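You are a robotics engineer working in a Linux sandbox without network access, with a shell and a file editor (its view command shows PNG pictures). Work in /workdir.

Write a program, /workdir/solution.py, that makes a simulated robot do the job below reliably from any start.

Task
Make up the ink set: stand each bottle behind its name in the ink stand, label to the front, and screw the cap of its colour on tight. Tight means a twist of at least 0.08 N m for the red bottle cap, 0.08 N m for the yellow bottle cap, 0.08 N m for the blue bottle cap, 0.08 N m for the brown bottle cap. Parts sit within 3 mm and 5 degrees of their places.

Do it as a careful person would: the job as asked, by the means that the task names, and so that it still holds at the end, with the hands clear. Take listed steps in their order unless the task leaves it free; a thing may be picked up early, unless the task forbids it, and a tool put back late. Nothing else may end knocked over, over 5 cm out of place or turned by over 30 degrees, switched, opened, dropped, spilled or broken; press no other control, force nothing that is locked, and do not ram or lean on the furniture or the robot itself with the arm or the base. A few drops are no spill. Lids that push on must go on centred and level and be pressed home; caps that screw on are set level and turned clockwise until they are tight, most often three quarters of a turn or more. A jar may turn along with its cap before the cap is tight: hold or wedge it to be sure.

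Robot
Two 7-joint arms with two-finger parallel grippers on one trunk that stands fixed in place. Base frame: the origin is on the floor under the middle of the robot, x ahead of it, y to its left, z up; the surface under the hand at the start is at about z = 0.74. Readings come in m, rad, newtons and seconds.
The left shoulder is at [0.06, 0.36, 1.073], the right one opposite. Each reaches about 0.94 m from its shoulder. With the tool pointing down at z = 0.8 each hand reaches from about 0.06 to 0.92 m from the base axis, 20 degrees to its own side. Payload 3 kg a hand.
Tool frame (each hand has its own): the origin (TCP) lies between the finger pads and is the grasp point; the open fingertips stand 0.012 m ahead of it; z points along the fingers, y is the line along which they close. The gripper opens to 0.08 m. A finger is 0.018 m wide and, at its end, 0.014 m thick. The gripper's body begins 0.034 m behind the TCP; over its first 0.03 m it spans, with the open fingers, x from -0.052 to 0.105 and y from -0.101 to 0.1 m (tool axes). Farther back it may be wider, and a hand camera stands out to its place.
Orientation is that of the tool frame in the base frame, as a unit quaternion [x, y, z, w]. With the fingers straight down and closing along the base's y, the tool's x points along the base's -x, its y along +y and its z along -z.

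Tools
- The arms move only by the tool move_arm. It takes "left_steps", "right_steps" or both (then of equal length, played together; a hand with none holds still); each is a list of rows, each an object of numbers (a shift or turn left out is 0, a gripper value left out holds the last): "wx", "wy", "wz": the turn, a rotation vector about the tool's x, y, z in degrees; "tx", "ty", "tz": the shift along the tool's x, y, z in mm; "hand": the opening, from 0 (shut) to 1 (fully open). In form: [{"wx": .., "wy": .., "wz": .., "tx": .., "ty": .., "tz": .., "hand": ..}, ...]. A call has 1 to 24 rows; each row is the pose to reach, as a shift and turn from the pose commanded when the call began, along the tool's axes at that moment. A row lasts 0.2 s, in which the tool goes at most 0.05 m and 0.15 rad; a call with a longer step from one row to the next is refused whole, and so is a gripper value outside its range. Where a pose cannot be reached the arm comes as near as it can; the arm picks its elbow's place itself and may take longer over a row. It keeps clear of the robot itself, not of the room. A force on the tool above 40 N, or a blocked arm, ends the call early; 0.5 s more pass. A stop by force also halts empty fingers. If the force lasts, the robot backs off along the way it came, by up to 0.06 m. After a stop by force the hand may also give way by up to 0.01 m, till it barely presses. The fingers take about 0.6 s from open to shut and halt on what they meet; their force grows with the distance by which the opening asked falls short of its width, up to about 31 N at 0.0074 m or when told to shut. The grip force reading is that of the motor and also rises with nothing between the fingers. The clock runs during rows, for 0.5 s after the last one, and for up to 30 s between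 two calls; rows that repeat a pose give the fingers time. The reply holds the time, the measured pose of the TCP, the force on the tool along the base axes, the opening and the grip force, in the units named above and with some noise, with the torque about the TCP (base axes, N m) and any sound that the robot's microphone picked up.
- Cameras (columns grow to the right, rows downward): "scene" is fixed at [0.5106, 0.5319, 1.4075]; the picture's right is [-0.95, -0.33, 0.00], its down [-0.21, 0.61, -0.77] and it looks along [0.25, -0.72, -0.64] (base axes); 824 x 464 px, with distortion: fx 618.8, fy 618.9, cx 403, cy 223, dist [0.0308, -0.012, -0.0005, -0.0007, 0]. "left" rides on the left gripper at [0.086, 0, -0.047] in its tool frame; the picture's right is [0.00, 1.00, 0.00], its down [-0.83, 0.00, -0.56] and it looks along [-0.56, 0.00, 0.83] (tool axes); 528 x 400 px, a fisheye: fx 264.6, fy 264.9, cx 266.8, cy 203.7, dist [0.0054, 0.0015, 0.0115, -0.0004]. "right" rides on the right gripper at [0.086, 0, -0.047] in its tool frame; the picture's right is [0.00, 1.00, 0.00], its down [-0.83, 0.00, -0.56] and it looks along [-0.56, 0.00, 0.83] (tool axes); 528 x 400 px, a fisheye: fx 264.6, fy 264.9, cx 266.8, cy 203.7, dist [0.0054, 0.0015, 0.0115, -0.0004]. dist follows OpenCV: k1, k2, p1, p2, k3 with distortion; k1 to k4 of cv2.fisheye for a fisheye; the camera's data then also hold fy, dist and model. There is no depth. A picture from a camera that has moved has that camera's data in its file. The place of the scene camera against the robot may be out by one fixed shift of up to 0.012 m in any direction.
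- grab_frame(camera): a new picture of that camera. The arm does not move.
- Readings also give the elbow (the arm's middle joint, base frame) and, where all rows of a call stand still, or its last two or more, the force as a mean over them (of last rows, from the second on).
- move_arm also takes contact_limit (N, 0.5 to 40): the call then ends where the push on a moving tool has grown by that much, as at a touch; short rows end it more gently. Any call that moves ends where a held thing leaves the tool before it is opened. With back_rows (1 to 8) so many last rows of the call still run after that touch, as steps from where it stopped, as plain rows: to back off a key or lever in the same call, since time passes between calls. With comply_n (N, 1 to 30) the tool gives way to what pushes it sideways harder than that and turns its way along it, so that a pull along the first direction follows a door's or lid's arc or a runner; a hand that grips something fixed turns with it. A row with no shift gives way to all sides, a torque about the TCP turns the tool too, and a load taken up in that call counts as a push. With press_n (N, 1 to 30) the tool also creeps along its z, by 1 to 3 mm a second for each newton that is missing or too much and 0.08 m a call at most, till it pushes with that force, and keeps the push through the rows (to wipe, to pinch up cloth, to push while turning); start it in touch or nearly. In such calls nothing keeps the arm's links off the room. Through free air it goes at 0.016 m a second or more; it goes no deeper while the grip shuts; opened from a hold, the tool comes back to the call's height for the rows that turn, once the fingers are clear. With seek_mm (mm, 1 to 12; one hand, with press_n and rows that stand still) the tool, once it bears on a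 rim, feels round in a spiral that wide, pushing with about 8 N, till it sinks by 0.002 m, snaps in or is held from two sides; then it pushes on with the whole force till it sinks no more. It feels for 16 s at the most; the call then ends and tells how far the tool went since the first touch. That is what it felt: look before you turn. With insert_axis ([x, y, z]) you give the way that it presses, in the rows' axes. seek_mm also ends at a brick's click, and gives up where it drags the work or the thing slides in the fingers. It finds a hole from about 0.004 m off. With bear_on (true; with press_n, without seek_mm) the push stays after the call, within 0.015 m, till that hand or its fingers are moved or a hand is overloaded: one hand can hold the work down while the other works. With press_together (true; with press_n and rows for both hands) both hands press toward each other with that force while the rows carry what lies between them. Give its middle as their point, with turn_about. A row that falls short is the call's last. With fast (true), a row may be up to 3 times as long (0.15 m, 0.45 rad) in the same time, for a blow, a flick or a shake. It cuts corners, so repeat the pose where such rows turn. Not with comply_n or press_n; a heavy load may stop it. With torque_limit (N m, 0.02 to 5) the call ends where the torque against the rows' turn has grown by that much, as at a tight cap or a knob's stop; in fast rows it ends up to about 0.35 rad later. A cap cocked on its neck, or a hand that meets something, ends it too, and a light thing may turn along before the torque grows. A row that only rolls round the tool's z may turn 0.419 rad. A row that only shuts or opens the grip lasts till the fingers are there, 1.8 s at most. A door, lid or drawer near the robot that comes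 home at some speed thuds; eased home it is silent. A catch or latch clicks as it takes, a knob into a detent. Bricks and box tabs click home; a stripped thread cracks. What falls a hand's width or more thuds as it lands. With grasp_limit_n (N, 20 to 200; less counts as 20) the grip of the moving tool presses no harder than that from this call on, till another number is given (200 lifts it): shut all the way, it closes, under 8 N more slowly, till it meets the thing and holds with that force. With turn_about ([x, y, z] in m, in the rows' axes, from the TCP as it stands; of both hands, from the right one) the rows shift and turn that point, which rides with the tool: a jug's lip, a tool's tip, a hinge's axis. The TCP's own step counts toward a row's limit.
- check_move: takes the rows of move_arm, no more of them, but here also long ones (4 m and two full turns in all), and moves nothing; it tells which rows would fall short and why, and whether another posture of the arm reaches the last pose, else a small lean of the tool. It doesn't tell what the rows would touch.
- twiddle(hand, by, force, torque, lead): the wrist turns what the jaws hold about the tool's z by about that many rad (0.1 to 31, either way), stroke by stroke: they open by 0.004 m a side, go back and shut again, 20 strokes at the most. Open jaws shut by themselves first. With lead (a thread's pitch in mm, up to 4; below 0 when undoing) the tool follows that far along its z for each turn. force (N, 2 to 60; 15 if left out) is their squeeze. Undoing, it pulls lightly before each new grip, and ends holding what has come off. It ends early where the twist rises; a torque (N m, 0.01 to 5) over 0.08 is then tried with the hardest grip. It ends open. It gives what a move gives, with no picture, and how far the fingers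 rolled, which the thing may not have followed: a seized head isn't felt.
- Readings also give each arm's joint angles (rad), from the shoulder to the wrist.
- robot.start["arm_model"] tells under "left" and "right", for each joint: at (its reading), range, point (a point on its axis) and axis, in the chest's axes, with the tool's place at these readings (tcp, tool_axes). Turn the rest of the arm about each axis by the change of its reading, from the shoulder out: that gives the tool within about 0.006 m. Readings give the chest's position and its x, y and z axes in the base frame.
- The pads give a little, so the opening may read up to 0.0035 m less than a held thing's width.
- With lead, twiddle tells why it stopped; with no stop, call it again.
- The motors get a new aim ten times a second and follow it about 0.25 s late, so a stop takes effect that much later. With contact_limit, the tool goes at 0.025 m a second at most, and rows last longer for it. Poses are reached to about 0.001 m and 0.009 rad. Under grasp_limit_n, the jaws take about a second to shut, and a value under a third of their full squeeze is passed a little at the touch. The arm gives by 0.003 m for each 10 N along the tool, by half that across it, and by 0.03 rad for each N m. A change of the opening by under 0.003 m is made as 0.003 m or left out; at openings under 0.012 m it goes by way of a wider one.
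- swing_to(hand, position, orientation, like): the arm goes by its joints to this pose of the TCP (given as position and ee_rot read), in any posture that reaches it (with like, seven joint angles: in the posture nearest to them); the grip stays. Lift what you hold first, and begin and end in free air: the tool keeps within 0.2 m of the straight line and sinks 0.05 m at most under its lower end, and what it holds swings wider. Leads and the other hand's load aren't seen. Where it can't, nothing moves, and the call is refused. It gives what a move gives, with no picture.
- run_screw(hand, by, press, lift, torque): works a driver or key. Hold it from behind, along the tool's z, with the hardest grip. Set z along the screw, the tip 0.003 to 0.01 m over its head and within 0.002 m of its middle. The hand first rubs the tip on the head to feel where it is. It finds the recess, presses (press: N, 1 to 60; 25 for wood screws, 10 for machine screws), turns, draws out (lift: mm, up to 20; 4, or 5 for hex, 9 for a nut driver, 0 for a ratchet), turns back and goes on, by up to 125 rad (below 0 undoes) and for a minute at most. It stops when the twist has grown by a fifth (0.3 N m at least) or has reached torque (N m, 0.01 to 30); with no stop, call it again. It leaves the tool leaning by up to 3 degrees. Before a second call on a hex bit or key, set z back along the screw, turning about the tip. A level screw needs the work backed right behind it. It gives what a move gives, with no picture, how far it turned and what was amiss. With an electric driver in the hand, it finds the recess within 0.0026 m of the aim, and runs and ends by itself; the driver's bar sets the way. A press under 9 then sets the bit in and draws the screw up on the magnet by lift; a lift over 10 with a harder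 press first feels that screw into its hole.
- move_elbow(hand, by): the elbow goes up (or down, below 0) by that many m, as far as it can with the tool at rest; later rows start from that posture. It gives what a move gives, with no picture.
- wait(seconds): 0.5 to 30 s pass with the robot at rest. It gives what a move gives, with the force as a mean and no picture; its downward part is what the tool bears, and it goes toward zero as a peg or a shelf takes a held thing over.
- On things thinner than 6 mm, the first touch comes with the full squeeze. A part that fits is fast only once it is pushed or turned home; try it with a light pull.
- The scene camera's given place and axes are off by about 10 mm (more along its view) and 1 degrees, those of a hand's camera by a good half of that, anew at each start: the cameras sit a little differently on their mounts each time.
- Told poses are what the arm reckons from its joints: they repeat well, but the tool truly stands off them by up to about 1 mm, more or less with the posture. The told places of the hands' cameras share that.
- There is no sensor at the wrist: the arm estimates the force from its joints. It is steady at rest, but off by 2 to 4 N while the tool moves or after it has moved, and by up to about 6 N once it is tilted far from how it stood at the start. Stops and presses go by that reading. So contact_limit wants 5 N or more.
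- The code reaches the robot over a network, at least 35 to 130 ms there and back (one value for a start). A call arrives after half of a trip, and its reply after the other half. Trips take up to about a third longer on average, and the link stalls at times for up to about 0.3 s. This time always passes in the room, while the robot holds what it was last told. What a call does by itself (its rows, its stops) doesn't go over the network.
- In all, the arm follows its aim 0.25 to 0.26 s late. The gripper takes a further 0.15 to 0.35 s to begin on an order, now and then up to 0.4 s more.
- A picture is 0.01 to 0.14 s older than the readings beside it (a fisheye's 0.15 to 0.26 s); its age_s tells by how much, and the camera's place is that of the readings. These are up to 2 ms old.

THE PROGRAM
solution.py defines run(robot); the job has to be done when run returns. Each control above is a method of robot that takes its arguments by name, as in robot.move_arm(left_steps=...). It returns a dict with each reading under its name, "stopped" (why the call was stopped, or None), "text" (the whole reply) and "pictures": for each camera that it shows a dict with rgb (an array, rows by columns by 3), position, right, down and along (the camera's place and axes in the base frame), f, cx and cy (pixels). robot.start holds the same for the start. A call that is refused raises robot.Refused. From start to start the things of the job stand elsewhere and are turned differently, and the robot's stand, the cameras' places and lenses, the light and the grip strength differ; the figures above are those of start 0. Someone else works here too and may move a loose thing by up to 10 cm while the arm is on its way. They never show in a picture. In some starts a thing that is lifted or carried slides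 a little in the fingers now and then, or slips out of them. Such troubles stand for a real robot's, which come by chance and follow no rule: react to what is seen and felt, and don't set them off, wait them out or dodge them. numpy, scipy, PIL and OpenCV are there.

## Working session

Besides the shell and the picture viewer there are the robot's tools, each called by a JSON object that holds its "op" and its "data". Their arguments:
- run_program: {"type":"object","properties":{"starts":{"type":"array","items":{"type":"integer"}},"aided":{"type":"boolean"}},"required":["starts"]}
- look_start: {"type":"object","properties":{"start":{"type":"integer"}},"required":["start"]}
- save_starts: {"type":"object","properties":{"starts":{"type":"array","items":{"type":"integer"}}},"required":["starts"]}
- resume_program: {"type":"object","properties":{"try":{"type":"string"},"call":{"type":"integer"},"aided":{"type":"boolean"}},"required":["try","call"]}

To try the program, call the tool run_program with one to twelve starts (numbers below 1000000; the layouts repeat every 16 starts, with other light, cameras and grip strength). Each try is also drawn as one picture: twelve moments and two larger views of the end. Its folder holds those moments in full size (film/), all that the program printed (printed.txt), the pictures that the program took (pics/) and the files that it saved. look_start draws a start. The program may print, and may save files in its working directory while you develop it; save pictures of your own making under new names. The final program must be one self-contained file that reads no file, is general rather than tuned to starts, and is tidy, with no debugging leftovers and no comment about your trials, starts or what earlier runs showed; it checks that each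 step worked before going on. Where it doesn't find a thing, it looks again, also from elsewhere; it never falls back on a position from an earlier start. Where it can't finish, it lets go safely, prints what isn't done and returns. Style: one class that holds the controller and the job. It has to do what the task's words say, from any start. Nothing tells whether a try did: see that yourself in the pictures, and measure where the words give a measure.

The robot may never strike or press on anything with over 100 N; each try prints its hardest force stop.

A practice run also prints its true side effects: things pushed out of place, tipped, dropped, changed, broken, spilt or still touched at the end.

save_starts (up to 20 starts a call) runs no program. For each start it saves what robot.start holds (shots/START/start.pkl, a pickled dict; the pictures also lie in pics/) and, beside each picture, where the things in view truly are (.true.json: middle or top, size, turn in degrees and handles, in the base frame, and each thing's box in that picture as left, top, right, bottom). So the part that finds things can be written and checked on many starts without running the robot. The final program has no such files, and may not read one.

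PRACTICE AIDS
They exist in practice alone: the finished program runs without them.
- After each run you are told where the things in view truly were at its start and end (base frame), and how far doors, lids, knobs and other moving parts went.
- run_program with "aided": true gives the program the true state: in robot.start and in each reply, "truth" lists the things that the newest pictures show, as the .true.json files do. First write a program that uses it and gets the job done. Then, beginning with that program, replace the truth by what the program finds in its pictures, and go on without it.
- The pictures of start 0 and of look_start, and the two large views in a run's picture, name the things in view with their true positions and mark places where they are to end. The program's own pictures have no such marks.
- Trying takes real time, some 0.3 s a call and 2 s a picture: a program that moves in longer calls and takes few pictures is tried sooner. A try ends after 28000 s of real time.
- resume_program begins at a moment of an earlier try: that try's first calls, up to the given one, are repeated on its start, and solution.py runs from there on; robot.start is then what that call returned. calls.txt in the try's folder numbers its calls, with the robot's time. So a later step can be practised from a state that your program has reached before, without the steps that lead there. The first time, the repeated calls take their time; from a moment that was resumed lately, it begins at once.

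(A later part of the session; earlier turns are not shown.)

```bash
cd /workdir && cat src/a_head.py src/b_see.py
```

```text
"""Make up the ink set: stand four bottles in their pockets and screw their caps on.

Lengths are in metres and angles in degrees. A hand pose is the array
[x, y, z, azimuth, lean, roll]: the fingers point down, are leant outward by `lean`
toward `azimuth`, and `roll` (0 or 180) puts the camera behind or ahead of them.
A box is an array of four rows: its middle and its three half axes.
"""
from itertools import permutations, product
from types import SimpleNamespace

import cv2
import numpy as np
from scipy.spatial.transform import Rotation

ARMS = {"left": 1, "right": -1}
SHOULDERS = {arm: np.array([0.06, 0.36 * side, 1.073]) for arm, side in ARMS.items()}
COLOURS = ("red", "yellow", "blue", "brown")

BENCH = 0.740
STAND_TOP = BENCH + 0.028
POCKET_FLOOR = BENCH + 0.008
POCKET_WIDTH = 0.037
POCKET_PITCH = 0.052
BOTTLE_HEIGHT = 0.070
SHOULDER_HEIGHT = 0.056
CAP_RADIUS = 0.014
CAP_HEIGHT = 0.016
CAP_RESTING = POCKET_FLOOR + 0.063
CAP_HOME = POCKET_FLOOR + 0.057
THREAD_PITCH = 0.003

# Per kind of thing: the height of the fingertips over its foot when it is gripped,
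# the opening for coming and going, the opening that is read while it is held,
# and the degrees by which its tilt in the hand is misjudged at most.
GRIPS = {
    "bottle": SimpleNamespace(tips=0.0565, opening=0.042, width=0.019, noise=1),
    "cap": SimpleNamespace(tips=0.002, opening=0.046, width=0.027, noise=3),
}
# Radius, foot and top of what is round on them: a bottle's white stopper, a cap as a whole.
CYLINDERS = {"bottle": (0.00735, SHOULDER_HEIGHT, BOTTLE_HEIGHT), "cap": (0.01385, 0.0004, 0.0157)}
RIM = [0.0, 0.0]
STROKE_OPENING = 0.037
CLEARANCE = 0.0025
LEANS = (0, 8, 15, 21, 27, 33, 39, 44)
TOUCH = 7
# The twist in N m that a cap has to bear to count as tight, with a margin over the 0.08 asked.
TIGHT = 0.11
TRIES = 8
# How freely a held thing may shift (ahead, across, up) and turn (about the same) in the fingers.
IN_HAND_SPREAD = (0.002, 0.0003, 0.002, 0.5, 4, 4)
# Offsets ahead of the hand and across it for one try after another at a pocket or neck.
NUDGES = 0.0013 * np.array([(0, 0, 0), (0, 0, 0), (1, 0, 0), (-1, 0, 0), (0, 1, 0), (0, -1, 0),
                            (2, 0, 0), (-2, 0, 0)])
# Small turns and shifts that ease a bottle past the rim of its pocket.
EASING = np.array([(x, y, -0.002, turn, 0, 0) for x, y, turn in (
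    (0, 0, 2.5), (0, 0, -2.5), (0.001, 0, 0), (0, 0.001, 0), (-0.001, 0, 0), (0, -0.001, 0),
    (0, 0, 0))])

# A tone is a colour against the grey of the bench, in logarithms:
# its brightness, red less green, and green less blue.
TONES = {
    "bottle": {"red": (-0.8, 0.65, 0.13), "yellow": (-0.5, 0.18, 0.88),
               "blue": (-0.8, -0.13, -0.23), "brown": (-1.0, 0.16, 0.21)},
    "cap": {"red": (-0.45, 0.95, 0.08), "yellow": (0.0, 0.2, 1.25),
            "blue": (-0.37, -0.24, -0.41), "brown": (-0.58, 0.27, 0.19)},
}


def unit(vectors):
    return vectors / (np.linalg.norm(vectors, axis=-1, keepdims=True) + 1e-12)


def wrap(angle):
    return (angle + 180) % 360 - 180


def bearing(vectors):
    return np.degrees(np.arctan2(vectors[..., 1], vectors[..., 0]))


def raised(pose, height):
    return pose + np.array([0, 0, height, 0, 0, 0])


def orientation(poses):
    angles = poses[..., 3:] * (1, -1, 1) + (0, 180, 0)
    return Rotation.from_euler("ZYZ", angles, degrees=True).as_matrix()


def between(poses, step, turn):
    """Poses along the straight lines through the given ones, the first left out."""
    path = []
    for start, end in zip(poses, poses[1:]):
        change = end - start
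        count = int(max(np.linalg.norm(change[:3]) / step, abs(change[3:]).sum() / turn)) + 1
        path.extend(np.linspace(start, end, count + 1)[1:])


def turn_z(angle):
    cos, sin = np.cos(np.radians(angle)), np.sin(np.radians(angle))
    return np.array([[cos, -sin, 0], [sin, cos, 0], [0, 0, 1]])


def lattice(xs, ys, zs):
    """All points with these coordinates; a single value makes no axis of the result."""
    return np.stack(np.meshgrid(xs, ys, zs, indexing="ij"), -1).squeeze()


def box(low, high):
    low, high = np.array(low), np.array(high)
    return np.vstack([(low + high) / 2, np.diag(high - low) / 2])


def moved(boxes, place, axes):
    """The boxes carried to a place and turned; several places give several sets."""
    turned = np.asarray(boxes) @ np.swapaxes(axes, -1, -2)[..., None, :, :]
    return turned + place[..., None, None, :] * [[1], [0], [0], [0]]


def separation(sets, others):
    """For each set of boxes, a lower bound of its distance from the other boxes."""
    mine, theirs = np.broadcast_arrays(sets[:, :, None], others)
    apart = theirs[..., 0, :] - mine[..., 0, :]
    halves = np.concatenate([mine[..., 1:, :], theirs[..., 1:, :]], -2)

    def gap(ways, apart, halves):
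        extent = abs(ways @ np.swapaxes(halves, -1, -2)).sum(-1)
        return (abs(ways @ apart[..., None])[..., 0] - extent).max(-1)

    gaps = gap(unit(halves), apart, halves)
    near = gaps < 0.02
    crossed = np.cross(halves[near][:, :3, None], halves[near][:, None, 3:]).reshape(-1, 9, 3)
    gaps[near] = np.maximum(gaps[near], gap(unit(crossed), apart[near], halves[near]))
    return gaps.min((1, 2))


def rectangle(middle, half_a, half_b, inset, step=0.003):
    """Points on a rectangle's sides, each with its tangent and its outward direction."""
    half_a, half_b, sides = np.array(half_a), np.array(half_b), []
    for out, along in ((half_a, half_b), (-half_a, half_b), (half_b, half_a), (-half_b, half_a)):
        length = np.linalg.norm(along)
        for share in np.linspace(-1, 1, 4 + int(length / step)) * (1 - inset / length):
            sides.append([middle + out + share * along, unit(along), unit(out)])
    return np.array(sides)


def line(start, end, outward):
    """Points on the middle part of a line, each with its tangent and the outward direction."""
    points = np.linspace(start, end, 9)[2:-2]
    return np.stack(np.broadcast_arrays(points, unit(points[1] - points[0]), outward), 1)


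def arc(radius, height, angles):
    """Points on a level circle, each with its tangent and its outward direction."""
    out = np.stack([np.cos(angles), np.sin(angles), 0 * angles], -1)
    return np.stack([radius * out + (0, 0, height), np.cross((0, 0, 1), out), out], 1)


def silhouette(radius, low, high, eye, rim):
    """The outline of an upright cylinder as it shows from the eye, and its near rim if asked."""
    toward = np.arctan2(eye[1], eye[0])
    flank = np.arccos(min(radius / (np.hypot(*eye[:2]) + 1e-9), 1))
    sides = arc(radius, 0, toward + np.repeat([flank, -flank], 4))
    sides[:, 0, 2] = np.tile(np.linspace(low + 0.003, high - 0.003, 4), 2)
    sides[:, 1] = (0, 0, 1)
    near = toward + flank * np.linspace(-0.9, 0.9, 14)
    far = toward + np.pi + (np.pi - flank) * np.linspace(-0.9, 0.9, 14)
    bottom, top = arc(radius, low, near), arc(radius, high, far if eye[2] > high else near)
    if eye[2] <= high:
        top[:, 2] = (0, 0, 1)
    return np.vstack([sides, bottom, top] + [arc(radius - RIM[0], high - RIM[1], near)] * rim)


def placed(edges, place, axes):
    result = edges @ axes.T
    result[:, 0] += place
    return result


STAND_EDGES = np.vstack(
    [rectangle((0, 0, 0), (0.0298, 0, 0), (0, 0.111, 0), 0.0015)]
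    + [rectangle((0, slot * POCKET_PITCH, 0), (POCKET_WIDTH / 2, 0, 0),
                 (0, POCKET_WIDTH / 2, 0), 0.003) * [[1], [1], [-1]]
       for slot in (1.5, 0.5, -0.5, -1.5)])
LABEL_EDGES = rectangle((-0.0177, 0, 0.037), (0, 0.01405, 0), (0, 0, 0.00793), 0.0015, 0.0015)
# The outline of the dark pad on a shut finger, in the tool's frame.
PAD_EDGES = np.vstack([
    line((-0.0074, 0.00764, -0.00634), (0.0102, 0.00874, -0.00492), (0, -0.5, 1)),
    line((0.0102, 0.00874, -0.00492), (0.00715, 0.00985, 0.01074), (0, -1, 0)),
    line((0.00715, 0.00985, 0.01074), (0.0061, 0.001, 0.01136), (0, 0, -1)),
    line((-0.0074, 0.00764, -0.00634), (-0.0109, 0.0009, -0.0046), (1, 0, 1))])


class InkSetJob:
    """The controller of both arms and the job itself."""

    def __init__(self, robot):
        self.robot = robot
        self.state = robot.start
        self.aim = {arm: self.tool(arm) for arm in ARMS}
        self.pose = {arm: np.array([*place, bearing(-axes[:, 0]), 0, 0])
                     for arm, (place, axes) in self.aim.items()}
        self.mount = {arm: np.zeros(6) for arm in ARMS}
        self.grey = {}
        self.stand = None
        self.leaflet = None
        self.slots = {}
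        self.things = {
            (kind, colour): SimpleNamespace(kind=kind, colour=colour, stage="loose", foot=None,
                                            heading=None, seen_from=np.inf, tries=0)
            for kind, colour in product(GRIPS, COLOURS)}
        self.held = None

    # ---------------------------------------------------------------- the scene as boxes

    def on_stand(self, points):
        """From the stand's frame (x to its back, y to its left, z from the floor) to the base."""
        return np.asarray(points) @ turn_z(self.stand[3]).T + (*self.stand[:2], 0)

    def off_stand(self, points):
        return (points - np.array([*self.stand[:2], 0])) @ turn_z(self.stand[3])

    def pocket(self, colour, height):
        return self.on_stand((0, self.slots[colour] * POCKET_PITCH, height))

    @staticmethod
    def hand_boxes(opening):
        """Fingers, body and, last of all, the camera, in the tool's frame."""
        half = opening / 2
        finger = np.array([box((-0.009, half, -0.012), (0.009, half + 0.0145, 0.012)),
                           box((-0.009, half + 0.008, -0.017), (0.009, half + 0.02, -0.01)),
                           box((-0.0105, half + 0.009, -0.036), (0.0105, half + 0.026, -0.016))])
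        return np.array([*finger, *finger * (1, -1, 1),
                         box((-0.053, -0.102, -0.13), (0.033, 0.102, -0.034)),
                         box((0.033, -0.025, -0.09), (0.107, 0.025, -0.034))])

    @staticmethod
    def thing_boxes(thing, spare=0.0):
        """A bottle or cap in its own frame, whose origin is the middle of its foot."""
        if thing.kind == "cap":
            tiers = [(CAP_RADIUS, 0, CAP_HEIGHT)]
        else:
            half = 0.0255 if thing.heading is None else 0.018
            tiers = [(half, 0, SHOULDER_HEIGHT), (0.011, SHOULDER_HEIGHT, BOTTLE_HEIGHT)]
        return np.array([box((-half - spare, -half - spare, low),
                             (half + spare, half + spare, high + spare))
                         for half, low, high in tiers])

    def obstacles(self, without=(), spare=0.003):
        """The bench, what is fixed on it, and the bottles and caps whose places are known."""
        fixed = [box((-0.3, -1, 0.6), (0.5, 1, BENCH - 0.002)),
                 box((-0.03, -0.111, BENCH), (0.03, 0.111, STAND_TOP)),
                 box((-0.046, 0.096, BENCH), (0.046, 0.142, POCKET_FLOOR)),
                 box((-0.046, -0.142, BENCH), (0.046, -0.096, POCKET_FLOOR)),
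                 box((-0.005, 0.33, BENCH), (0.06, 0.8, BENCH + 0.085))]
        boxes = [moved(fixed, self.on_stand((0, 0, 0)), turn_z(self.stand[3]))]
        if self.leaflet is not None:
            boxes.append(self.leaflet)
        for thing in self.things.values():
            if thing.foot is None or thing.stage == "held" or any(thing is t for t in without):
                continue
            loose = thing.stage == "loose"
            boxes.append(moved(self.thing_boxes(thing, spare * loose), thing.foot,
                               turn_z(thing.heading or 0)))
        return np.vstack(boxes)

    # ---------------------------------------------------------------- pictures

    def look(self, arm):
        picture = self.robot.grab_frame(camera=arm)["pictures"][arm]
        axes = np.array([picture["right"], picture["down"], picture["along"]]).T
        view = SimpleNamespace(
            arm=arm, rgb=picture["rgb"].astype(np.float32), place=np.array(picture["position"]),
            axes=Rotation.from_matrix(axes).as_matrix(), dist=picture["dist"],
            focal=np.array([picture["f"], picture["fy"]]),
            centre=np.array([picture["cx"], picture["cy"]]),
            hand=moved(self.hand_boxes(self.opening(arm))[:-1], *self.tool(arm)))
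        if self.stand is not None:
            self.balance(view)
        return view

    def balance(self, view):
        """Give the view its tones: brightness and two colour differences against the bench."""
        spots = self.on_stand(lattice(np.arange(-0.21, 0.03, 0.01), np.arange(-0.28, 0.25, 0.01),
                                      BENCH)).reshape(-1, 3)
        spots = spots[self.visible(view, spots, self.obstacles())]
        if len(spots) > 30:
            self.grey[view.arm] = np.median(self.sample(view.rgb, self.project(view, spots)), 0)
        smooth = cv2.GaussianBlur(view.rgb, (0, 0), 0.7)
        logs = np.log(smooth / self.grey.get(view.arm, 110) + 0.05)
        view.tones = np.dstack([logs.mean(-1), -np.diff(logs)]).astype(np.float32)

    def camera(self, view):
        """The camera's place and axes, corrected for the way it sits on its mount."""
        mount = self.mount[view.arm]
        return (view.place + view.axes @ mount[:3],
                view.axes @ Rotation.from_rotvec(mount[3:]).as_matrix())

    def project(self, view, points):
        eye, axes = self.camera(view)
        local = (points - eye) @ axes
        across = np.hypot(local[..., 0], local[..., 1]) + 1e-12
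        angle = np.arctan2(across, local[..., 2])
        radius = angle * np.polyval([*view.dist[::-1], 1], np.minimum(angle, 1.3) ** 2)
        return local[..., :2] * (radius / across)[..., None] * view.focal + view.centre

    @staticmethod
    def sample(image, pixels):
        flat = pixels.astype(np.float32).reshape(-1, 2)
        padded = np.pad(flat, ((0, 1024 - len(flat) % 1024), (0, 0))).reshape(-1, 1024, 2)
        values = cv2.remap(image, padded, None, cv2.INTER_LINEAR, borderMode=cv2.BORDER_REPLICATE)
        return values.reshape(-1, 3)[:len(flat)].reshape(*pixels.shape[:-1], 3)

    def tones(self, view, points):
        return self.sample(view.tones, self.project(view, points))

    def visible(self, view, points, screens=()):
        """Which points are in the picture and hidden by neither the hand nor the screens."""
        pixels = self.project(view, points)
        height, width = view.rgb.shape[:2]
        seen = ((pixels > 4) & (pixels < (width - 5, height - 5))).all(-1)
        seen &= np.linalg.norm((pixels - view.centre) / view.focal, axis=-1) < 1.04
        eye = self.camera(view)[0]
        rays = (points[seen] - eye).T
        free = np.ones(rays.shape[1], bool)
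        for middle, *halves in (*view.hand, *screens):
            scale = halves / np.square(halves).sum(-1, keepdims=True)
            start, run = (scale @ (eye - middle))[:, None], scale @ rays + 1e-12
            enter = (-np.sign(run) - start) / run
< truncated lines 332-412 >
...ambda match: match[0])

    def fit_mount(self, views, pads):
        """Fit how a camera sits on its mount to the stand and to the pads in its pictures.

        The pads ride with the camera. The stand may seem shifted from one view to the next,
        as the arm's own error differs with its posture. Tells whether the fit is sound.
        """
        stands = [SimpleNamespace(**vars(view), shift=10 + 3 * index)
                  for index, view in enumerate(views)]
        fingers = [SimpleNamespace(**{**vars(view), "hand": (), "shift": None, "edges": edges})
                   for view, edges in zip(views, pads)]

        def model(values, view):
            self.mount[view.arm] = values[4:10]
            if view.shift is None:
                return view.edges
            return placed(STAND_EDGES, values[:3] + values[view.shift:][:3], turn_z(values[3]))

        spread = np.array([0.008, 0.008, 0.0001, 2] + [0.005] * 3 + [0.012] * 3
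                          + [0.0007, 0.0007, 0.0003] * len(views))
        values = np.append(self.stand, np.zeros(len(spread) - 4))
        channel = (0.6, 0.3, 0.1)
        rigid = np.append(spread[:10], spread[10:] / 100)
        fits = [self.fit(stands, model, values + np.pad(shift, (0, len(values) - 2)), rigid,
                         (20, 16, 12, 8, 6), channel)
                for shift in ((0, 0), (0.01, 0), (-0.01, 0), (0, 0.01), (0, -0.01))]
        values, _ = max(fits, key=lambda fit: fit[1].sum())
        values, matched = self.fit(stands + fingers * 3, model, values, spread,
                                   (12, 10, 8, 6, 5, 4, 3, 3), channel)
        self.mount[views[0].arm] = values[4:10]
        sound = (matched.sum() > 600 and matched.mean() > 0.7
                 and matched[-sum(map(len, pads)):].mean() > 0.5)
        if sound:
            self.stand = np.array([*values[:2], STAND_TOP, values[3]])
        return sound

    def refit_stand(self, view):
        """Measure the stand anew from where the hand is, which cancels the arm's own error.

        Gives how much higher than its true height the stand seems from here.
        """
        stand, matched = self.fit(
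            [view], lambda values, _: placed(STAND_EDGES, values[:3], turn_z(values[3])),
            self.stand, (0.0012, 0.0012, 0.001, 0.5), (6, 4, 3, 2, 2), (0.7, 0.3, 0), self.screens())
        if matched.sum() < 30 or matched.mean() < 0.6:
            return 0
        self.stand = np.array([*stand[:2], STAND_TOP, stand[3]])
        return stand[2] - STAND_TOP

    def screens(self, without=()):
        """What may hide something else, the load of the hand included."""
        boxes = self.obstacles(without, spare=0.001)
        if self.held and not any(self.held.thing is thing for thing in without):
            load = moved(self.thing_boxes(self.held.thing, 0.002), *self.load_frame())
            boxes = np.vstack([boxes, load])
        return boxes

    def read_tags(self, views):
        """Tell from the coloured name tags which pocket is meant for which ink."""
        slots = (1.5, 0.5, -0.5, -1.5)
        tones = []
        for slot in slots:
            tag = self.on_stand(lattice(-0.024, slot * POCKET_PITCH + np.linspace(-0.01, 0.01, 7),
                                        STAND_TOP))
            tones.append(np.median(np.vstack([self.tones(view, tag[self.visible(view, tag)])
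                                              for view in views]), 0))
        order = min(permutations(COLOURS), key=lambda order: sum(
            self.mismatch(tone, "cap", colour) for tone, colour in zip(tones, order)))
        self.slots = dict(zip(order, slots))

    def locate_leaflet(self, views):
        """Find the foot of the white leaflet that leans back behind the stand."""
        area = lattice(np.arange(0, 0.2, 0.003), np.arange(-0.45, 0.45, 0.003), BENCH)
        template = np.zeros((12, 160), np.float32)
        template[:, 10:-10] = -1
        template[6:] = -0.5
        template[6:, 10:-10] = 1
        matches = []
        for yaw in range(-20, 21, 2):
            points = self.on_stand(area @ turn_z(yaw).T)
            white = np.zeros(area.shape[:2], np.float32)
            for view in views:
                tones = self.tones(view, points)
                plain = np.hypot(tones[..., 1], tones[..., 2]) < 0.2
                white += (np.clip(tones[..., 0] - 0.2, -0.2, 0.2) * plain
                          * self.visible(view, points))
            scores = cv2.matchTemplate(white, template, cv2.TM_CCORR)
            row, column = np.unravel_index(scores.argmax(), scores.shape)
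            matches.append((scores[row, column], points[row + 5, column + 80], yaw))
        _, foot, yaw = max(matches, key=lambda match: match[0])
        slant = Rotation.from_euler("ZY", (self.stand[3] + yaw, 25), degrees=True).as_matrix()
        self.leaflet = moved([box((-0.004, -0.23, 0), (0.03, 0.23, 0.31))], foot, slant)

    # ---------------------------------------------------------------- bottles and caps

    @staticmethod
    def mismatch(tones, kind, colour):
        """How far tones are from that of an ink or a cap, in units of its usual variation."""
        usual = np.array(TONES[kind][colour])
        variation = (0.25, 0.06, 0.07) + abs(usual) * (0, 0.15, 0.15)
        return np.linalg.norm((tones - usual) / variation, axis=-1)

    def colour_at(self, view, kind, foot, screens):
        """The colour of the ink or the cap that would stand here, or None if it is none."""
        across = np.linspace(-0.009, 0.009, 6)
        heights = (0.008, 0.042) if kind == "bottle" else (0.002, 0.014)
        inside = foot + lattice(across, across, np.linspace(*heights, 6))
        tones = self.tones(view, inside[self.visible(view, inside, screens)])
        if len(tones) < 120:
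            return None
        if kind == "bottle":
            # Glass mirrors the room, so only the deepest tones are the ink's own.
            depth = np.argsort(tones[:, 0] - 0.6 * np.hypot(tones[:, 1], tones[:, 2]))
            tones = tones[depth[:len(tones) // 3]]
        misses = [self.mismatch(tones.mean(0), kind, colour) for colour in COLOURS]
        return COLOURS[np.argmin(misses)] if min(misses) < 3 else None

    def fit_thing(self, view, kind, foot, axes, spread, search, screens, label=False, azimuth=0):
        """Fit a cap, or a bottle's stopper or label, by shifting and turning it about its grip.

        The spread is that of three shifts and three turns in axes turned by the azimuth, and
        `search` is how far off the thing may be.
        """
        eye, frame = self.camera(view)[0], turn_z(azimuth)
        pivot = GRIPS[kind].tips + 0.008
        scale = view.focal[0] / np.linalg.norm(foot + (0, 0, pivot) - eye)
        reaches = np.maximum(np.geomspace(search, 0.001, 5) * scale, (3, 3, 2, 2, 2))

        def posed(values):
            turned = Rotation.from_rotvec(frame @ values[3:], degrees=True).as_matrix() @ axes
            return foot + frame @ values[:3] + pivot * (axes - turned)[:, 2], turned

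        def model(values, _):
            place, turned = posed(values)
            edges = LABEL_EDGES if label else silhouette(*CYLINDERS[kind], (eye - place) @ turned,
                                                         rim=kind == "cap")
            return placed(edges, place, turned)

        values, matched = self.fit([view], model, np.zeros(6), np.add(spread, 1e-7), reaches,
                                   (0.3, 0.35, 0.35) if kind == "bottle" else None, screens)
        place, turned = posed(values)
        return SimpleNamespace(foot=place, axes=turned, count=matched.sum(),
                               share=matched.sum() / max(len(matched), 1),
                               heading=bearing(turned[:, 0]) if kind == "bottle" else None)

    def measure(self, view, thing, foot, axes, spread):
        """Measure a thing that the hand is at, starting from a guess; None if it isn't there.

        The hand shades a bottle's stopper, so a bottle is measured by its label. With the label
        turned away, only the colour of its ink is checked.
        """
        screens = self.screens(without=[thing, self.things["bottle", thing.colour]])
        bottle = thing.kind == "bottle"
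        if bottle and unit((foot - self.camera(view)[0])[:2]) @ axes[:2, 0] < 0.6:
            guess = SimpleNamespace(foot=foot, axes=axes, heading=thing.heading, count=0, share=1)
            return guess if self.colour_at(view, "bottle", foot, screens) == thing.colour else None
        fit = self.fit_thing(view, thing.kind, foot, axes, spread, 0.003, screens, bottle,
                             self.pose[view.arm][3])
        likely = bottle or self.colour_at(view, "cap", fit.foot, screens) == thing.colour
        return fit if fit.count >= 12 and fit.share >= (0.55 if likely else 0.8) else None

    def measure_near(self, view, thing, foot, axes, spread, rises=(0,)):
        """The best measurement from guesses around this one, which is favoured; or None."""
        fits = []
        for up, ahead in product(rises, (0, -0.003, 0.003)):
            shift = turn_z(self.pose[view.arm][3]) @ (ahead, 0, up)
            fit = self.measure(view, thing, foot + shift, axes, spread)
            if fit:
                fits.append((fit.count - 3 * shift.any(), fit))
        return max(fits, key=lambda entry: entry[0])[1] if fits else None

    def label_heading(self, view, foot, screens):
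        """The heading of a bottle whose label shows (0: the label faces -x), or None."""
        across = np.linspace(-0.012, 0.012, 9)
        paper = lattice(-0.018, across, np.linspace(0.031, 0.043, 5))
        ink = lattice(-0.016, across, np.linspace(0.012, 0.026, 5))
        headings = bearing(foot - self.camera(view)[0]) + np.arange(-60, 61, 3)
        points = np.array([[paper, ink] @ turn_z(heading).T for heading in headings]) + foot
        tones = self.tones(view, points)
        light = np.clip(tones[..., 0] - np.hypot(tones[..., 1], tones[..., 2]) / 2, -0.6, 0.1)
        scores = -np.diff(light.mean((2, 3)))[:, 0]
        scores *= self.visible(view, points, screens).mean((1, 2, 3)) > 0.85
        if scores.max() < 0.3:
            return None
        fit = self.fit_thing(view, "bottle", foot, turn_z(headings[scores.argmax()]),
                             (0.0005, 0.0005, 0, 0, 0, 8), 0.002, screens, label=True)
        return fit.heading if fit.count > 24 and fit.share > 0.65 else None

    def in_sight(self, view, kind, feet, screens):
        """Whether things at these places would show near enough and steeply enough to judge."""
        top = feet + (0, 0, CYLINDERS[kind][2])
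        rays = self.camera(view)[0] - top
        distance = np.linalg.norm(rays, axis=-1)
        rim = top[..., None, :] + lattice((-0.008, 0.008), (-0.008, 0.008), 0).reshape(-1, 3)
        return ((distance < 0.4) & (rays[..., 2] > 0.4 * distance)
                & self.visible(view, rim, screens).all(-1))

    def candidates(self, view, thing, screens):
        """The places on the free bench where a thing may be, the likeliest first."""
        radius, low, high = CYLINDERS[thing.kind]
        feet = self.on_stand(lattice(np.arange(-0.27, 0.15, 0.002), np.arange(-0.42, 0.44, 0.002),
                                     BENCH))
        tones = np.array([self.tones(view, feet + (0, 0, height)) for height in (low, high)])
        if thing.kind == "bottle":
            values = np.clip((tones[..., 0] - [[[0.0]], [[0.2]]]) / 0.25, 0, 1)
            values *= np.hypot(tones[..., 1], tones[..., 2]) < 0.2
        else:
            usual = np.array(TONES["cap"][thing.colour])[1:]
            along = tones[..., 1:] @ unit(usual)
            aside = abs(tones[..., 1:] @ (unit(usual)[::-1] * (1, -1)))
            values = np.clip(1.5 * (along - aside) / np.linalg.norm(usual), 0, 1)
        radii = np.hypot(*np.mgrid[-12:13, -12:13]) * 0.002
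        disc, ring = radii <= radius, abs(radii - radius - 0.004) <= 0.003
        scores = cv2.filter2D(values.min(0), -1, disc / disc.sum() - ring / ring.sum())
        peaks = (scores > 0.2) & (scores == cv2.dilate(scores, np.ones((9, 9))))
        feet = feet[peaks][np.argsort(-scores[peaks])]
        free = (abs(self.off_stand(feet)[:, :2]) > (0.04, 0.148)).any(-1)
        for other in self.things.values():
            if other.foot is not None and other.stage != "held":
                free &= np.linalg.norm(feet - other.foot, axis=1) > 0.024
        return feet[free & self.in_sight(view, thing.kind, feet, screens)][:12]

    def recognise(self, view, thing, foot, screens, share):
        """The exact place of a thing if it stands at about this one, else None."""
        if self.colour_at(view, thing.kind, foot, screens) != thing.colour:
            return None
        fit = self.fit_thing(view, thing.kind, foot, np.eye(3), (0.003, 0.003, 0, 0, 0, 0),
                             0.004, screens)
        return fit.foot if fit.count >= 14 and fit.share >= share else None

    def note(self, view):
        """Bring the places of the loose things up to date with a picture."""
        eye = self.camera(view)[0]
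        loose = [thing for thing in self.things.values() if thing.stage == "loose"]
        for thing in loose:
            if thing.foot is None:
                continue
            screens = self.screens(without=[thing])
            distance = np.linalg.norm(thing.foot - eye)
            if not self.in_sight(view, thing.kind, thing.foot, screens):
                continue
            foot = self.recognise(view, thing, thing.foot, screens, 0.45)
            body = thing.foot + lattice((-0.014, 0.014), (-0.014, 0.014), 0.008)
            if foot is not None:
                self.record(view, thing, foot, screens)
            elif distance < 0.28 and self.visible(view, body, screens).all():
                thing.foot = thing.heading = None
        for thing in loose:
            if thing.foot is not None:
                continue
            screens = self.screens()
            for candidate in self.candidates(view, thing, screens):
                foot = self.recognise(view, thing, candidate, screens,
                                      0.6 if thing.kind == "bottle" else 0.75)
                if foot is not None:
                    thing.seen_from = np.inf
                    self.record(view, thing, foot, screens)
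                    break

    def record(self, view, thing, foot, screens):
        """Take over a sighting unless an earlier one was much nearer."""
        distance = np.linalg.norm(foot - self.camera(view)[0])
        near = distance < max(thing.seen_from, 0.2)
        if near:
            thing.foot, thing.seen_from = foot, distance
        if thing.kind == "bottle" and distance < 0.33 and (near or thing.heading is None):
            heading = self.label_heading(view, foot, screens)
            thing.heading = thing.heading if heading is None else heading
```

```bash
cd /workdir && cat src/c_move.py
```

```text
    # ---------------------------------------------------------------- moving

    def tool(self, arm):
        """The measured place and axes of a hand."""
        return (np.array(self.state[f"{arm}_position"]),
                Rotation.from_quat(self.state[f"{arm}_ee_rot"]).as_matrix())

    def opening(self, arm):
        return self.state[f"{arm}_opening"]

    def load_frame(self):
        """The foot and axes of the held thing in the base frame."""
        place, axes = self.tool(self.held.arm)
        return place + axes @ self.held.foot, axes @ self.held.axes

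    def move(self, arm, *goals, step=0.035, rest=2, **limits):
        """Move straight through the goals; tells whether the last was reached without a stop."""
        path = between([self.pose[arm], *goals], step, 8)
        path = np.vstack([path, *[path[-1]] * rest])
        for part in np.array_split(path, (len(path) + 19) // 20):
            place, axes = self.aim[arm]
            shifts = (part[:, :3] - place) @ axes * 1000
            turns = Rotation.from_matrix(axes.T @ orientation(part)).as_rotvec(degrees=True)
            rows = [dict(zip(("tx", "ty", "tz", "wx", "wy", "wz"), row))
                    for row in np.hstack([shifts, turns]).tolist()]
            self.state = self.robot.move_arm(**{f"{arm}_steps": rows}, **limits)
            if not self.follow(arm, part):
                return False
        if rest:
            self.trim(arm)
        return True

    def follow(self, arm, path):
        """Work out where on its path a call has left the hand; tells whether it ran in full."""
        stopped = self.state["stopped"]
        poses = between([self.pose[arm], *path], 0.0002, 0.2) if stopped else path[-1:]
        place, axes = self.tool(arm)
        turned = Rotation.from_matrix(axes.T @ orientation(poses)).magnitude()
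        errors = np.linalg.norm(poses[:, :3] - place, axis=1) + 0.05 * turned
        pose = poses[errors.argmin()]
        if stopped or errors.min() > 0.005:
            self.pose[arm], self.aim[arm] = np.append(place, pose[3:]), (place, axes)
            return False
        self.pose[arm], self.aim[arm] = pose, (pose[:3], orientation(pose))
        return True

    def shortfall(self, arm, axes_wanted):
        """The turn from the wanted axes to those of the hand, as a rotation vector."""
        return Rotation.from_matrix(self.tool(arm)[1] @ axes_wanted.T).as_rotvec(degrees=True)

    def trim(self, arm):
        """Have the next move make up for most of what a hand at rest in free air is off its aim."""
        place, axes = self.aim[arm]
        turn = Rotation.from_rotvec(0.6 * self.shortfall(arm, axes), degrees=True).as_matrix()
        self.aim[arm] = (place + 0.6 * (self.tool(arm)[0] - place), turn @ axes)

    def settle(self, arm, pose):
        """Go to a nearby pose in free air as exactly as the arm can."""
        for _ in range(3):
            self.move(arm, pose, step=0.01)
            if (np.linalg.norm((self.tool(arm)[0] - pose[:3])[:2]) < 0.0005
                    and np.linalg.norm(self.shortfall(arm, orientation(pose))) < 0.5):
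                break

    def grip(self, arm, opening, force=200):
        self.state = self.robot.move_arm(**{f"{arm}_steps": [{"hand": opening / 0.08}]},
                                         grasp_limit_n=force)

    def holds(self, arm, thing):
        return abs(self.opening(arm) - GRIPS[thing.kind].width) < 0.003

    @staticmethod
    def reachable(arm, poses, spare):
        """Which poses the arm can take up within its length and the range of its wrist."""
        axes = orientation(poses)
        fingers, ahead = axes[:, :, 2], -axes[:, :, 0]
        reach = poses[:, :3] - SHOULDERS[arm]
        outward = unit(reach - fingers * (reach * fingers).sum(1, keepdims=True))
        wrist = reach - 0.207 * fingers - 0.088 * outward
        span = np.linalg.norm(wrist, axis=1)
        forearm = np.arccos(np.clip((span ** 2 + 0.0476) / (0.7856 * span), -1, 1))
        bend = np.degrees(np.arctan2((wrist * outward).sum(1), (wrist * fingers).sum(1)) - forearm)
        twist = np.degrees(np.arctan2((np.cross(ahead, outward) * fingers).sum(1),
                                      (ahead * outward).sum(1)))
        rough = poses[:, 3] - poses[:, 5] - bearing(reach)
        twist = ARMS[arm] * (rough + wrap(twist - rough))
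        return ((span < 0.7175 - 0.0045 * spare) & (bend > -18 + 3 * spare)
                & (abs(twist + 45) < 159 - 6 * spare))

    def possible(self, arm, poses, boxes, obstacles, spare=0):
        """Which poses are in reach and keep boxes that ride with the hand clear of obstacles."""
        fine = self.reachable(arm, poses, spare)
        if fine.any():
            chosen = poses[fine]
            sets = moved(boxes, chosen[:, :3], orientation(chosen))
            fine[fine] = separation(sets, obstacles) > CLEARANCE
        return fine

    def route(self, arm, goal):
        """The lowest clear way to a pose (up, across and down), or None."""
        boxes, obstacles = self.hand_boxes(self.opening(arm)), self.obstacles(spare=0.005)
        if self.held:
            load = moved(self.thing_boxes(self.held.thing), self.held.foot, self.held.axes)
            boxes = np.vstack([boxes, load])
        start = self.pose[arm]
        lowest = max(start[2], goal[2])
        if not self.held or any(thing.foot is None for thing in self.things.values()
                                if thing.kind == "bottle" and thing.stage == "loose"):
            lowest = 0.865 + 0.03 * bool(self.held)
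        detours = lattice(*[np.linspace(-0.12, 0.12, 7)] * 2, 0).reshape(-1, 3)
        detours = np.pad(detours[np.argsort(np.linalg.norm(detours, axis=1))], ((0, 0), (0, 3)))
        for height in lowest + np.array([0, 0.02, 0.045, 0.07, 0.12]):
            up, over = (raised(end, max(height - end[2], 0)) for end in (start, goal))
            if not self.possible(arm, np.array([up, over]), boxes, obstacles).all():
                continue
            middles = (up + over) / 2 + detours
            for middle in middles[self.possible(arm, middles, boxes, obstacles)]:
                path = between([up, middle, over], 0.012, 5)
                if self.possible(arm, path, boxes, obstacles).all():
                    return up, middle, over, goal
        return None

    def travel(self, arm, goal):
        """Bring a hand to a pose by a clear way, the other one parked; tells whether it did."""
        for other in ARMS:
            if other != arm:
                self.park(other)
        way = self.route(arm, goal)
        return way is not None and self.move(arm, *way, step=0.02 if self.held else 0.035)

    def park(self, arm):
        rest = np.array([0.5, 0.48 * ARMS[arm], 1.05, 0, 0, 0])
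        if np.linalg.norm(self.pose[arm] - rest) > 0.01:
            way = self.route(arm, rest) if self.stand is not None else None
            self.move(arm, *way or (raised(self.pose[arm], 0.08), rest))

    # ---------------------------------------------------------------- planning

    @staticmethod
    def grip_poses(kind, foot, angles):
        """Poses with these angles in which the fingers hold a thing that stands on `foot`."""
        lean = np.radians(angles[:, 1])
        poses = np.hstack([np.tile(foot, (len(angles), 1)), angles])
        poses[:, 2] += GRIPS[kind].tips + 0.012 * np.cos(lean) + 0.009 * np.sin(lean)
        return poses

    def around_home(self, thing):
        """The obstacles for a hand at a thing in its place, where its own bottle is none."""
        return self.obstacles(without=[thing, self.things["bottle", thing.colour]], spare=0)

    def grips_at(self, arm, thing, foot, heading, at_home):
        """All the poses in which an arm can grip a thing, were it to stand here."""
        opening = STROKE_OPENING if at_home else GRIPS[thing.kind].opening
        obstacles = self.around_home(thing) if at_home else self.obstacles(without=[thing])
        rolls = (0,) if thing.kind == "bottle" else (0, 180 * ARMS[arm])
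        angles = lattice(heading + np.arange(-400, 401, 10), LEANS, rolls).reshape(-1, 3)
        off = abs(angles[:, 0] - bearing(foot - SHOULDERS[arm]))
        poses = self.grip_poses(thing.kind, foot, angles[off < np.where(angles[:, 1], 65, 200)])
        fine = self.possible(arm, poses, self.hand_boxes(opening), obstacles, spare=1)
        return poses[fine & self.reachable(arm, raised(poses, 0.06), 0.5)]

    def station(self, thing, foot, heading, fixed=False):
        """A place where a thing is picked up or put down, with each arm's grips there."""
        return SimpleNamespace(foot=foot, heading=heading, fixed=fixed, grips={
            arm: self.grips_at(arm, thing, foot, heading, fixed) for arm in ARMS})

    def best_transfer(self, thing, source, target):
        """The most upright way for one hand to take a thing between two stations, or None."""
        least_lean = max(np.vstack(list(end.grips.values()))[:, 4].min(initial=90)
                         for end in (source, target))
        plans = []
        for arm in ARMS:
            picks, puts = np.broadcast_arrays(source.grips[arm][:, None], target.grips[arm])
            fine = (picks[..., 4:] == puts[..., 4:]).all(-1) & (picks[..., 4] < least_lean + 18)
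            costs = picks[..., 4] + abs(picks[..., 5]) / 8
            for poses in (picks, puts):
                costs += abs(poses[..., 3] - bearing(poses[..., :3] - SHOULDERS[arm])) / 15
                costs += 40 * np.maximum(-ARMS[arm] * poses[..., 1], 0)
            if thing.kind == "bottle":
                # The label has to face the camera for the bottle to be measured in the hand.
                aside = wrap(picks[..., 3] - source.heading)
                fine &= abs(wrap(puts[..., 3] - target.heading - aside)) < 1
                fine &= (abs(aside) < 35) | (not target.fixed)
                costs += np.minimum(abs(aside), 90) / 6 + 10 * (abs(aside) > 35)
            if fine.any():
                best = costs[fine].argmin()
                plans.append(SimpleNamespace(
                    thing=thing, arm=arm, cost=costs[fine][best], source=source, target=target,
                    pick=picks[fine][best], put=puts[fine][best]))
        return min(plans, key=lambda plan: plan.cost, default=None)

    def free_spots(self, thing):
        """Places in front of the stand where there is room to put a thing down."""
        spots = self.on_stand(lattice(np.arange(-0.18, -0.06, 0.02), np.arange(-0.22, 0.23, 0.02),
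                                      BENCH)).reshape(-1, 3)
        room = moved([box((-0.045, -0.045, 0.003), (0.045, 0.045, 0.03))], spots, np.eye(3))
        return spots[separation(room, self.obstacles(without=[thing])) > 0]

    def home(self, thing):
        height = POCKET_FLOOR if thing.kind == "bottle" else CAP_RESTING
        return self.station(thing, self.pocket(thing.colour, height), self.stand[3], fixed=True)

    def plan_by_spot(self, thing, source, target):
        """Plan to put a thing down where a new grip, or the other hand, can take it on."""
        spots = self.free_spots(thing)
        lengths = sum(np.linalg.norm(spots - end.foot, axis=1) for end in (source, target))
        plans = []
        for spot in spots[np.argsort(lengths)]:
            stop = self.station(thing, spot, target.heading)
            first = self.best_transfer(thing, source, stop)
            second = self.best_transfer(thing, stop, target)
            if first and second:
                first.cost += second.cost
                plans.append(first)
            if len(plans) == 10:
                break
        return min(plans, key=lambda plan: plan.cost, default=None)

    def plan_aside(self, thing, source):
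        """Plan to put a thing down far from the middle of the stand, out of the way."""
        spots = self.free_spots(thing)
        for spot in spots[np.argsort(-abs(self.off_stand(spots)[:, 1]))]:
            plan = self.best_transfer(thing, source, self.station(thing, spot, self.stand[3]))
            if plan:
                return plan
        return None

    def plan(self, things):
        """The next transfer for one of the things: home if it can be, else by way of the bench."""
        things = sorted(things, key=lambda thing: (thing.tries, abs(self.off_stand(thing.foot)[1])))
        options = [(thing, self.station(thing, thing.foot, thing.heading or 0), self.home(thing))
                   for thing in things]
        for planner in (self.best_transfer, self.plan_by_spot):
            for thing, source, target in options:
                if all(any(map(len, end.grips.values())) for end in (source, target)):
                    plan = planner(thing, source, target)
                    if plan:
                        return plan
        return self.plan_aside(*options[0][:2]) if len(options) > 1 else None

    def plan_strokes(self, cap):
        """The arm, and the first and last pose, of the widest clockwise stroke on a cap."""
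        foot = self.pocket(cap.colour, CAP_HOME + 0.0025)
        strokes = []
        for arm in ARMS:
            poses = self.grips_at(arm, cap, foot, 0, at_home=True)
            known = {tuple(pose[3:]) for pose in poses}
            for start in poses:
                sweep = 0
                while sweep < 120 and (start[3] - sweep - 10, *start[4:]) in known:
                    sweep += 10
                off = abs(start[3] - sweep / 2 - bearing(foot - SHOULDERS[arm]))
                if sweep:
                    cost = 1500 / sweep + start[4] + abs(start[5]) / 8 + off / 10
                    end = start - (0, 0, THREAD_PITCH * sweep / 360, sweep, 0, 0)
                    strokes.append((cost, arm, start, end))
        if not strokes:
            raise RuntimeError(f"no room to turn the {cap.colour} cap")
        return min(strokes, key=lambda stroke: stroke[0])[1:]
```

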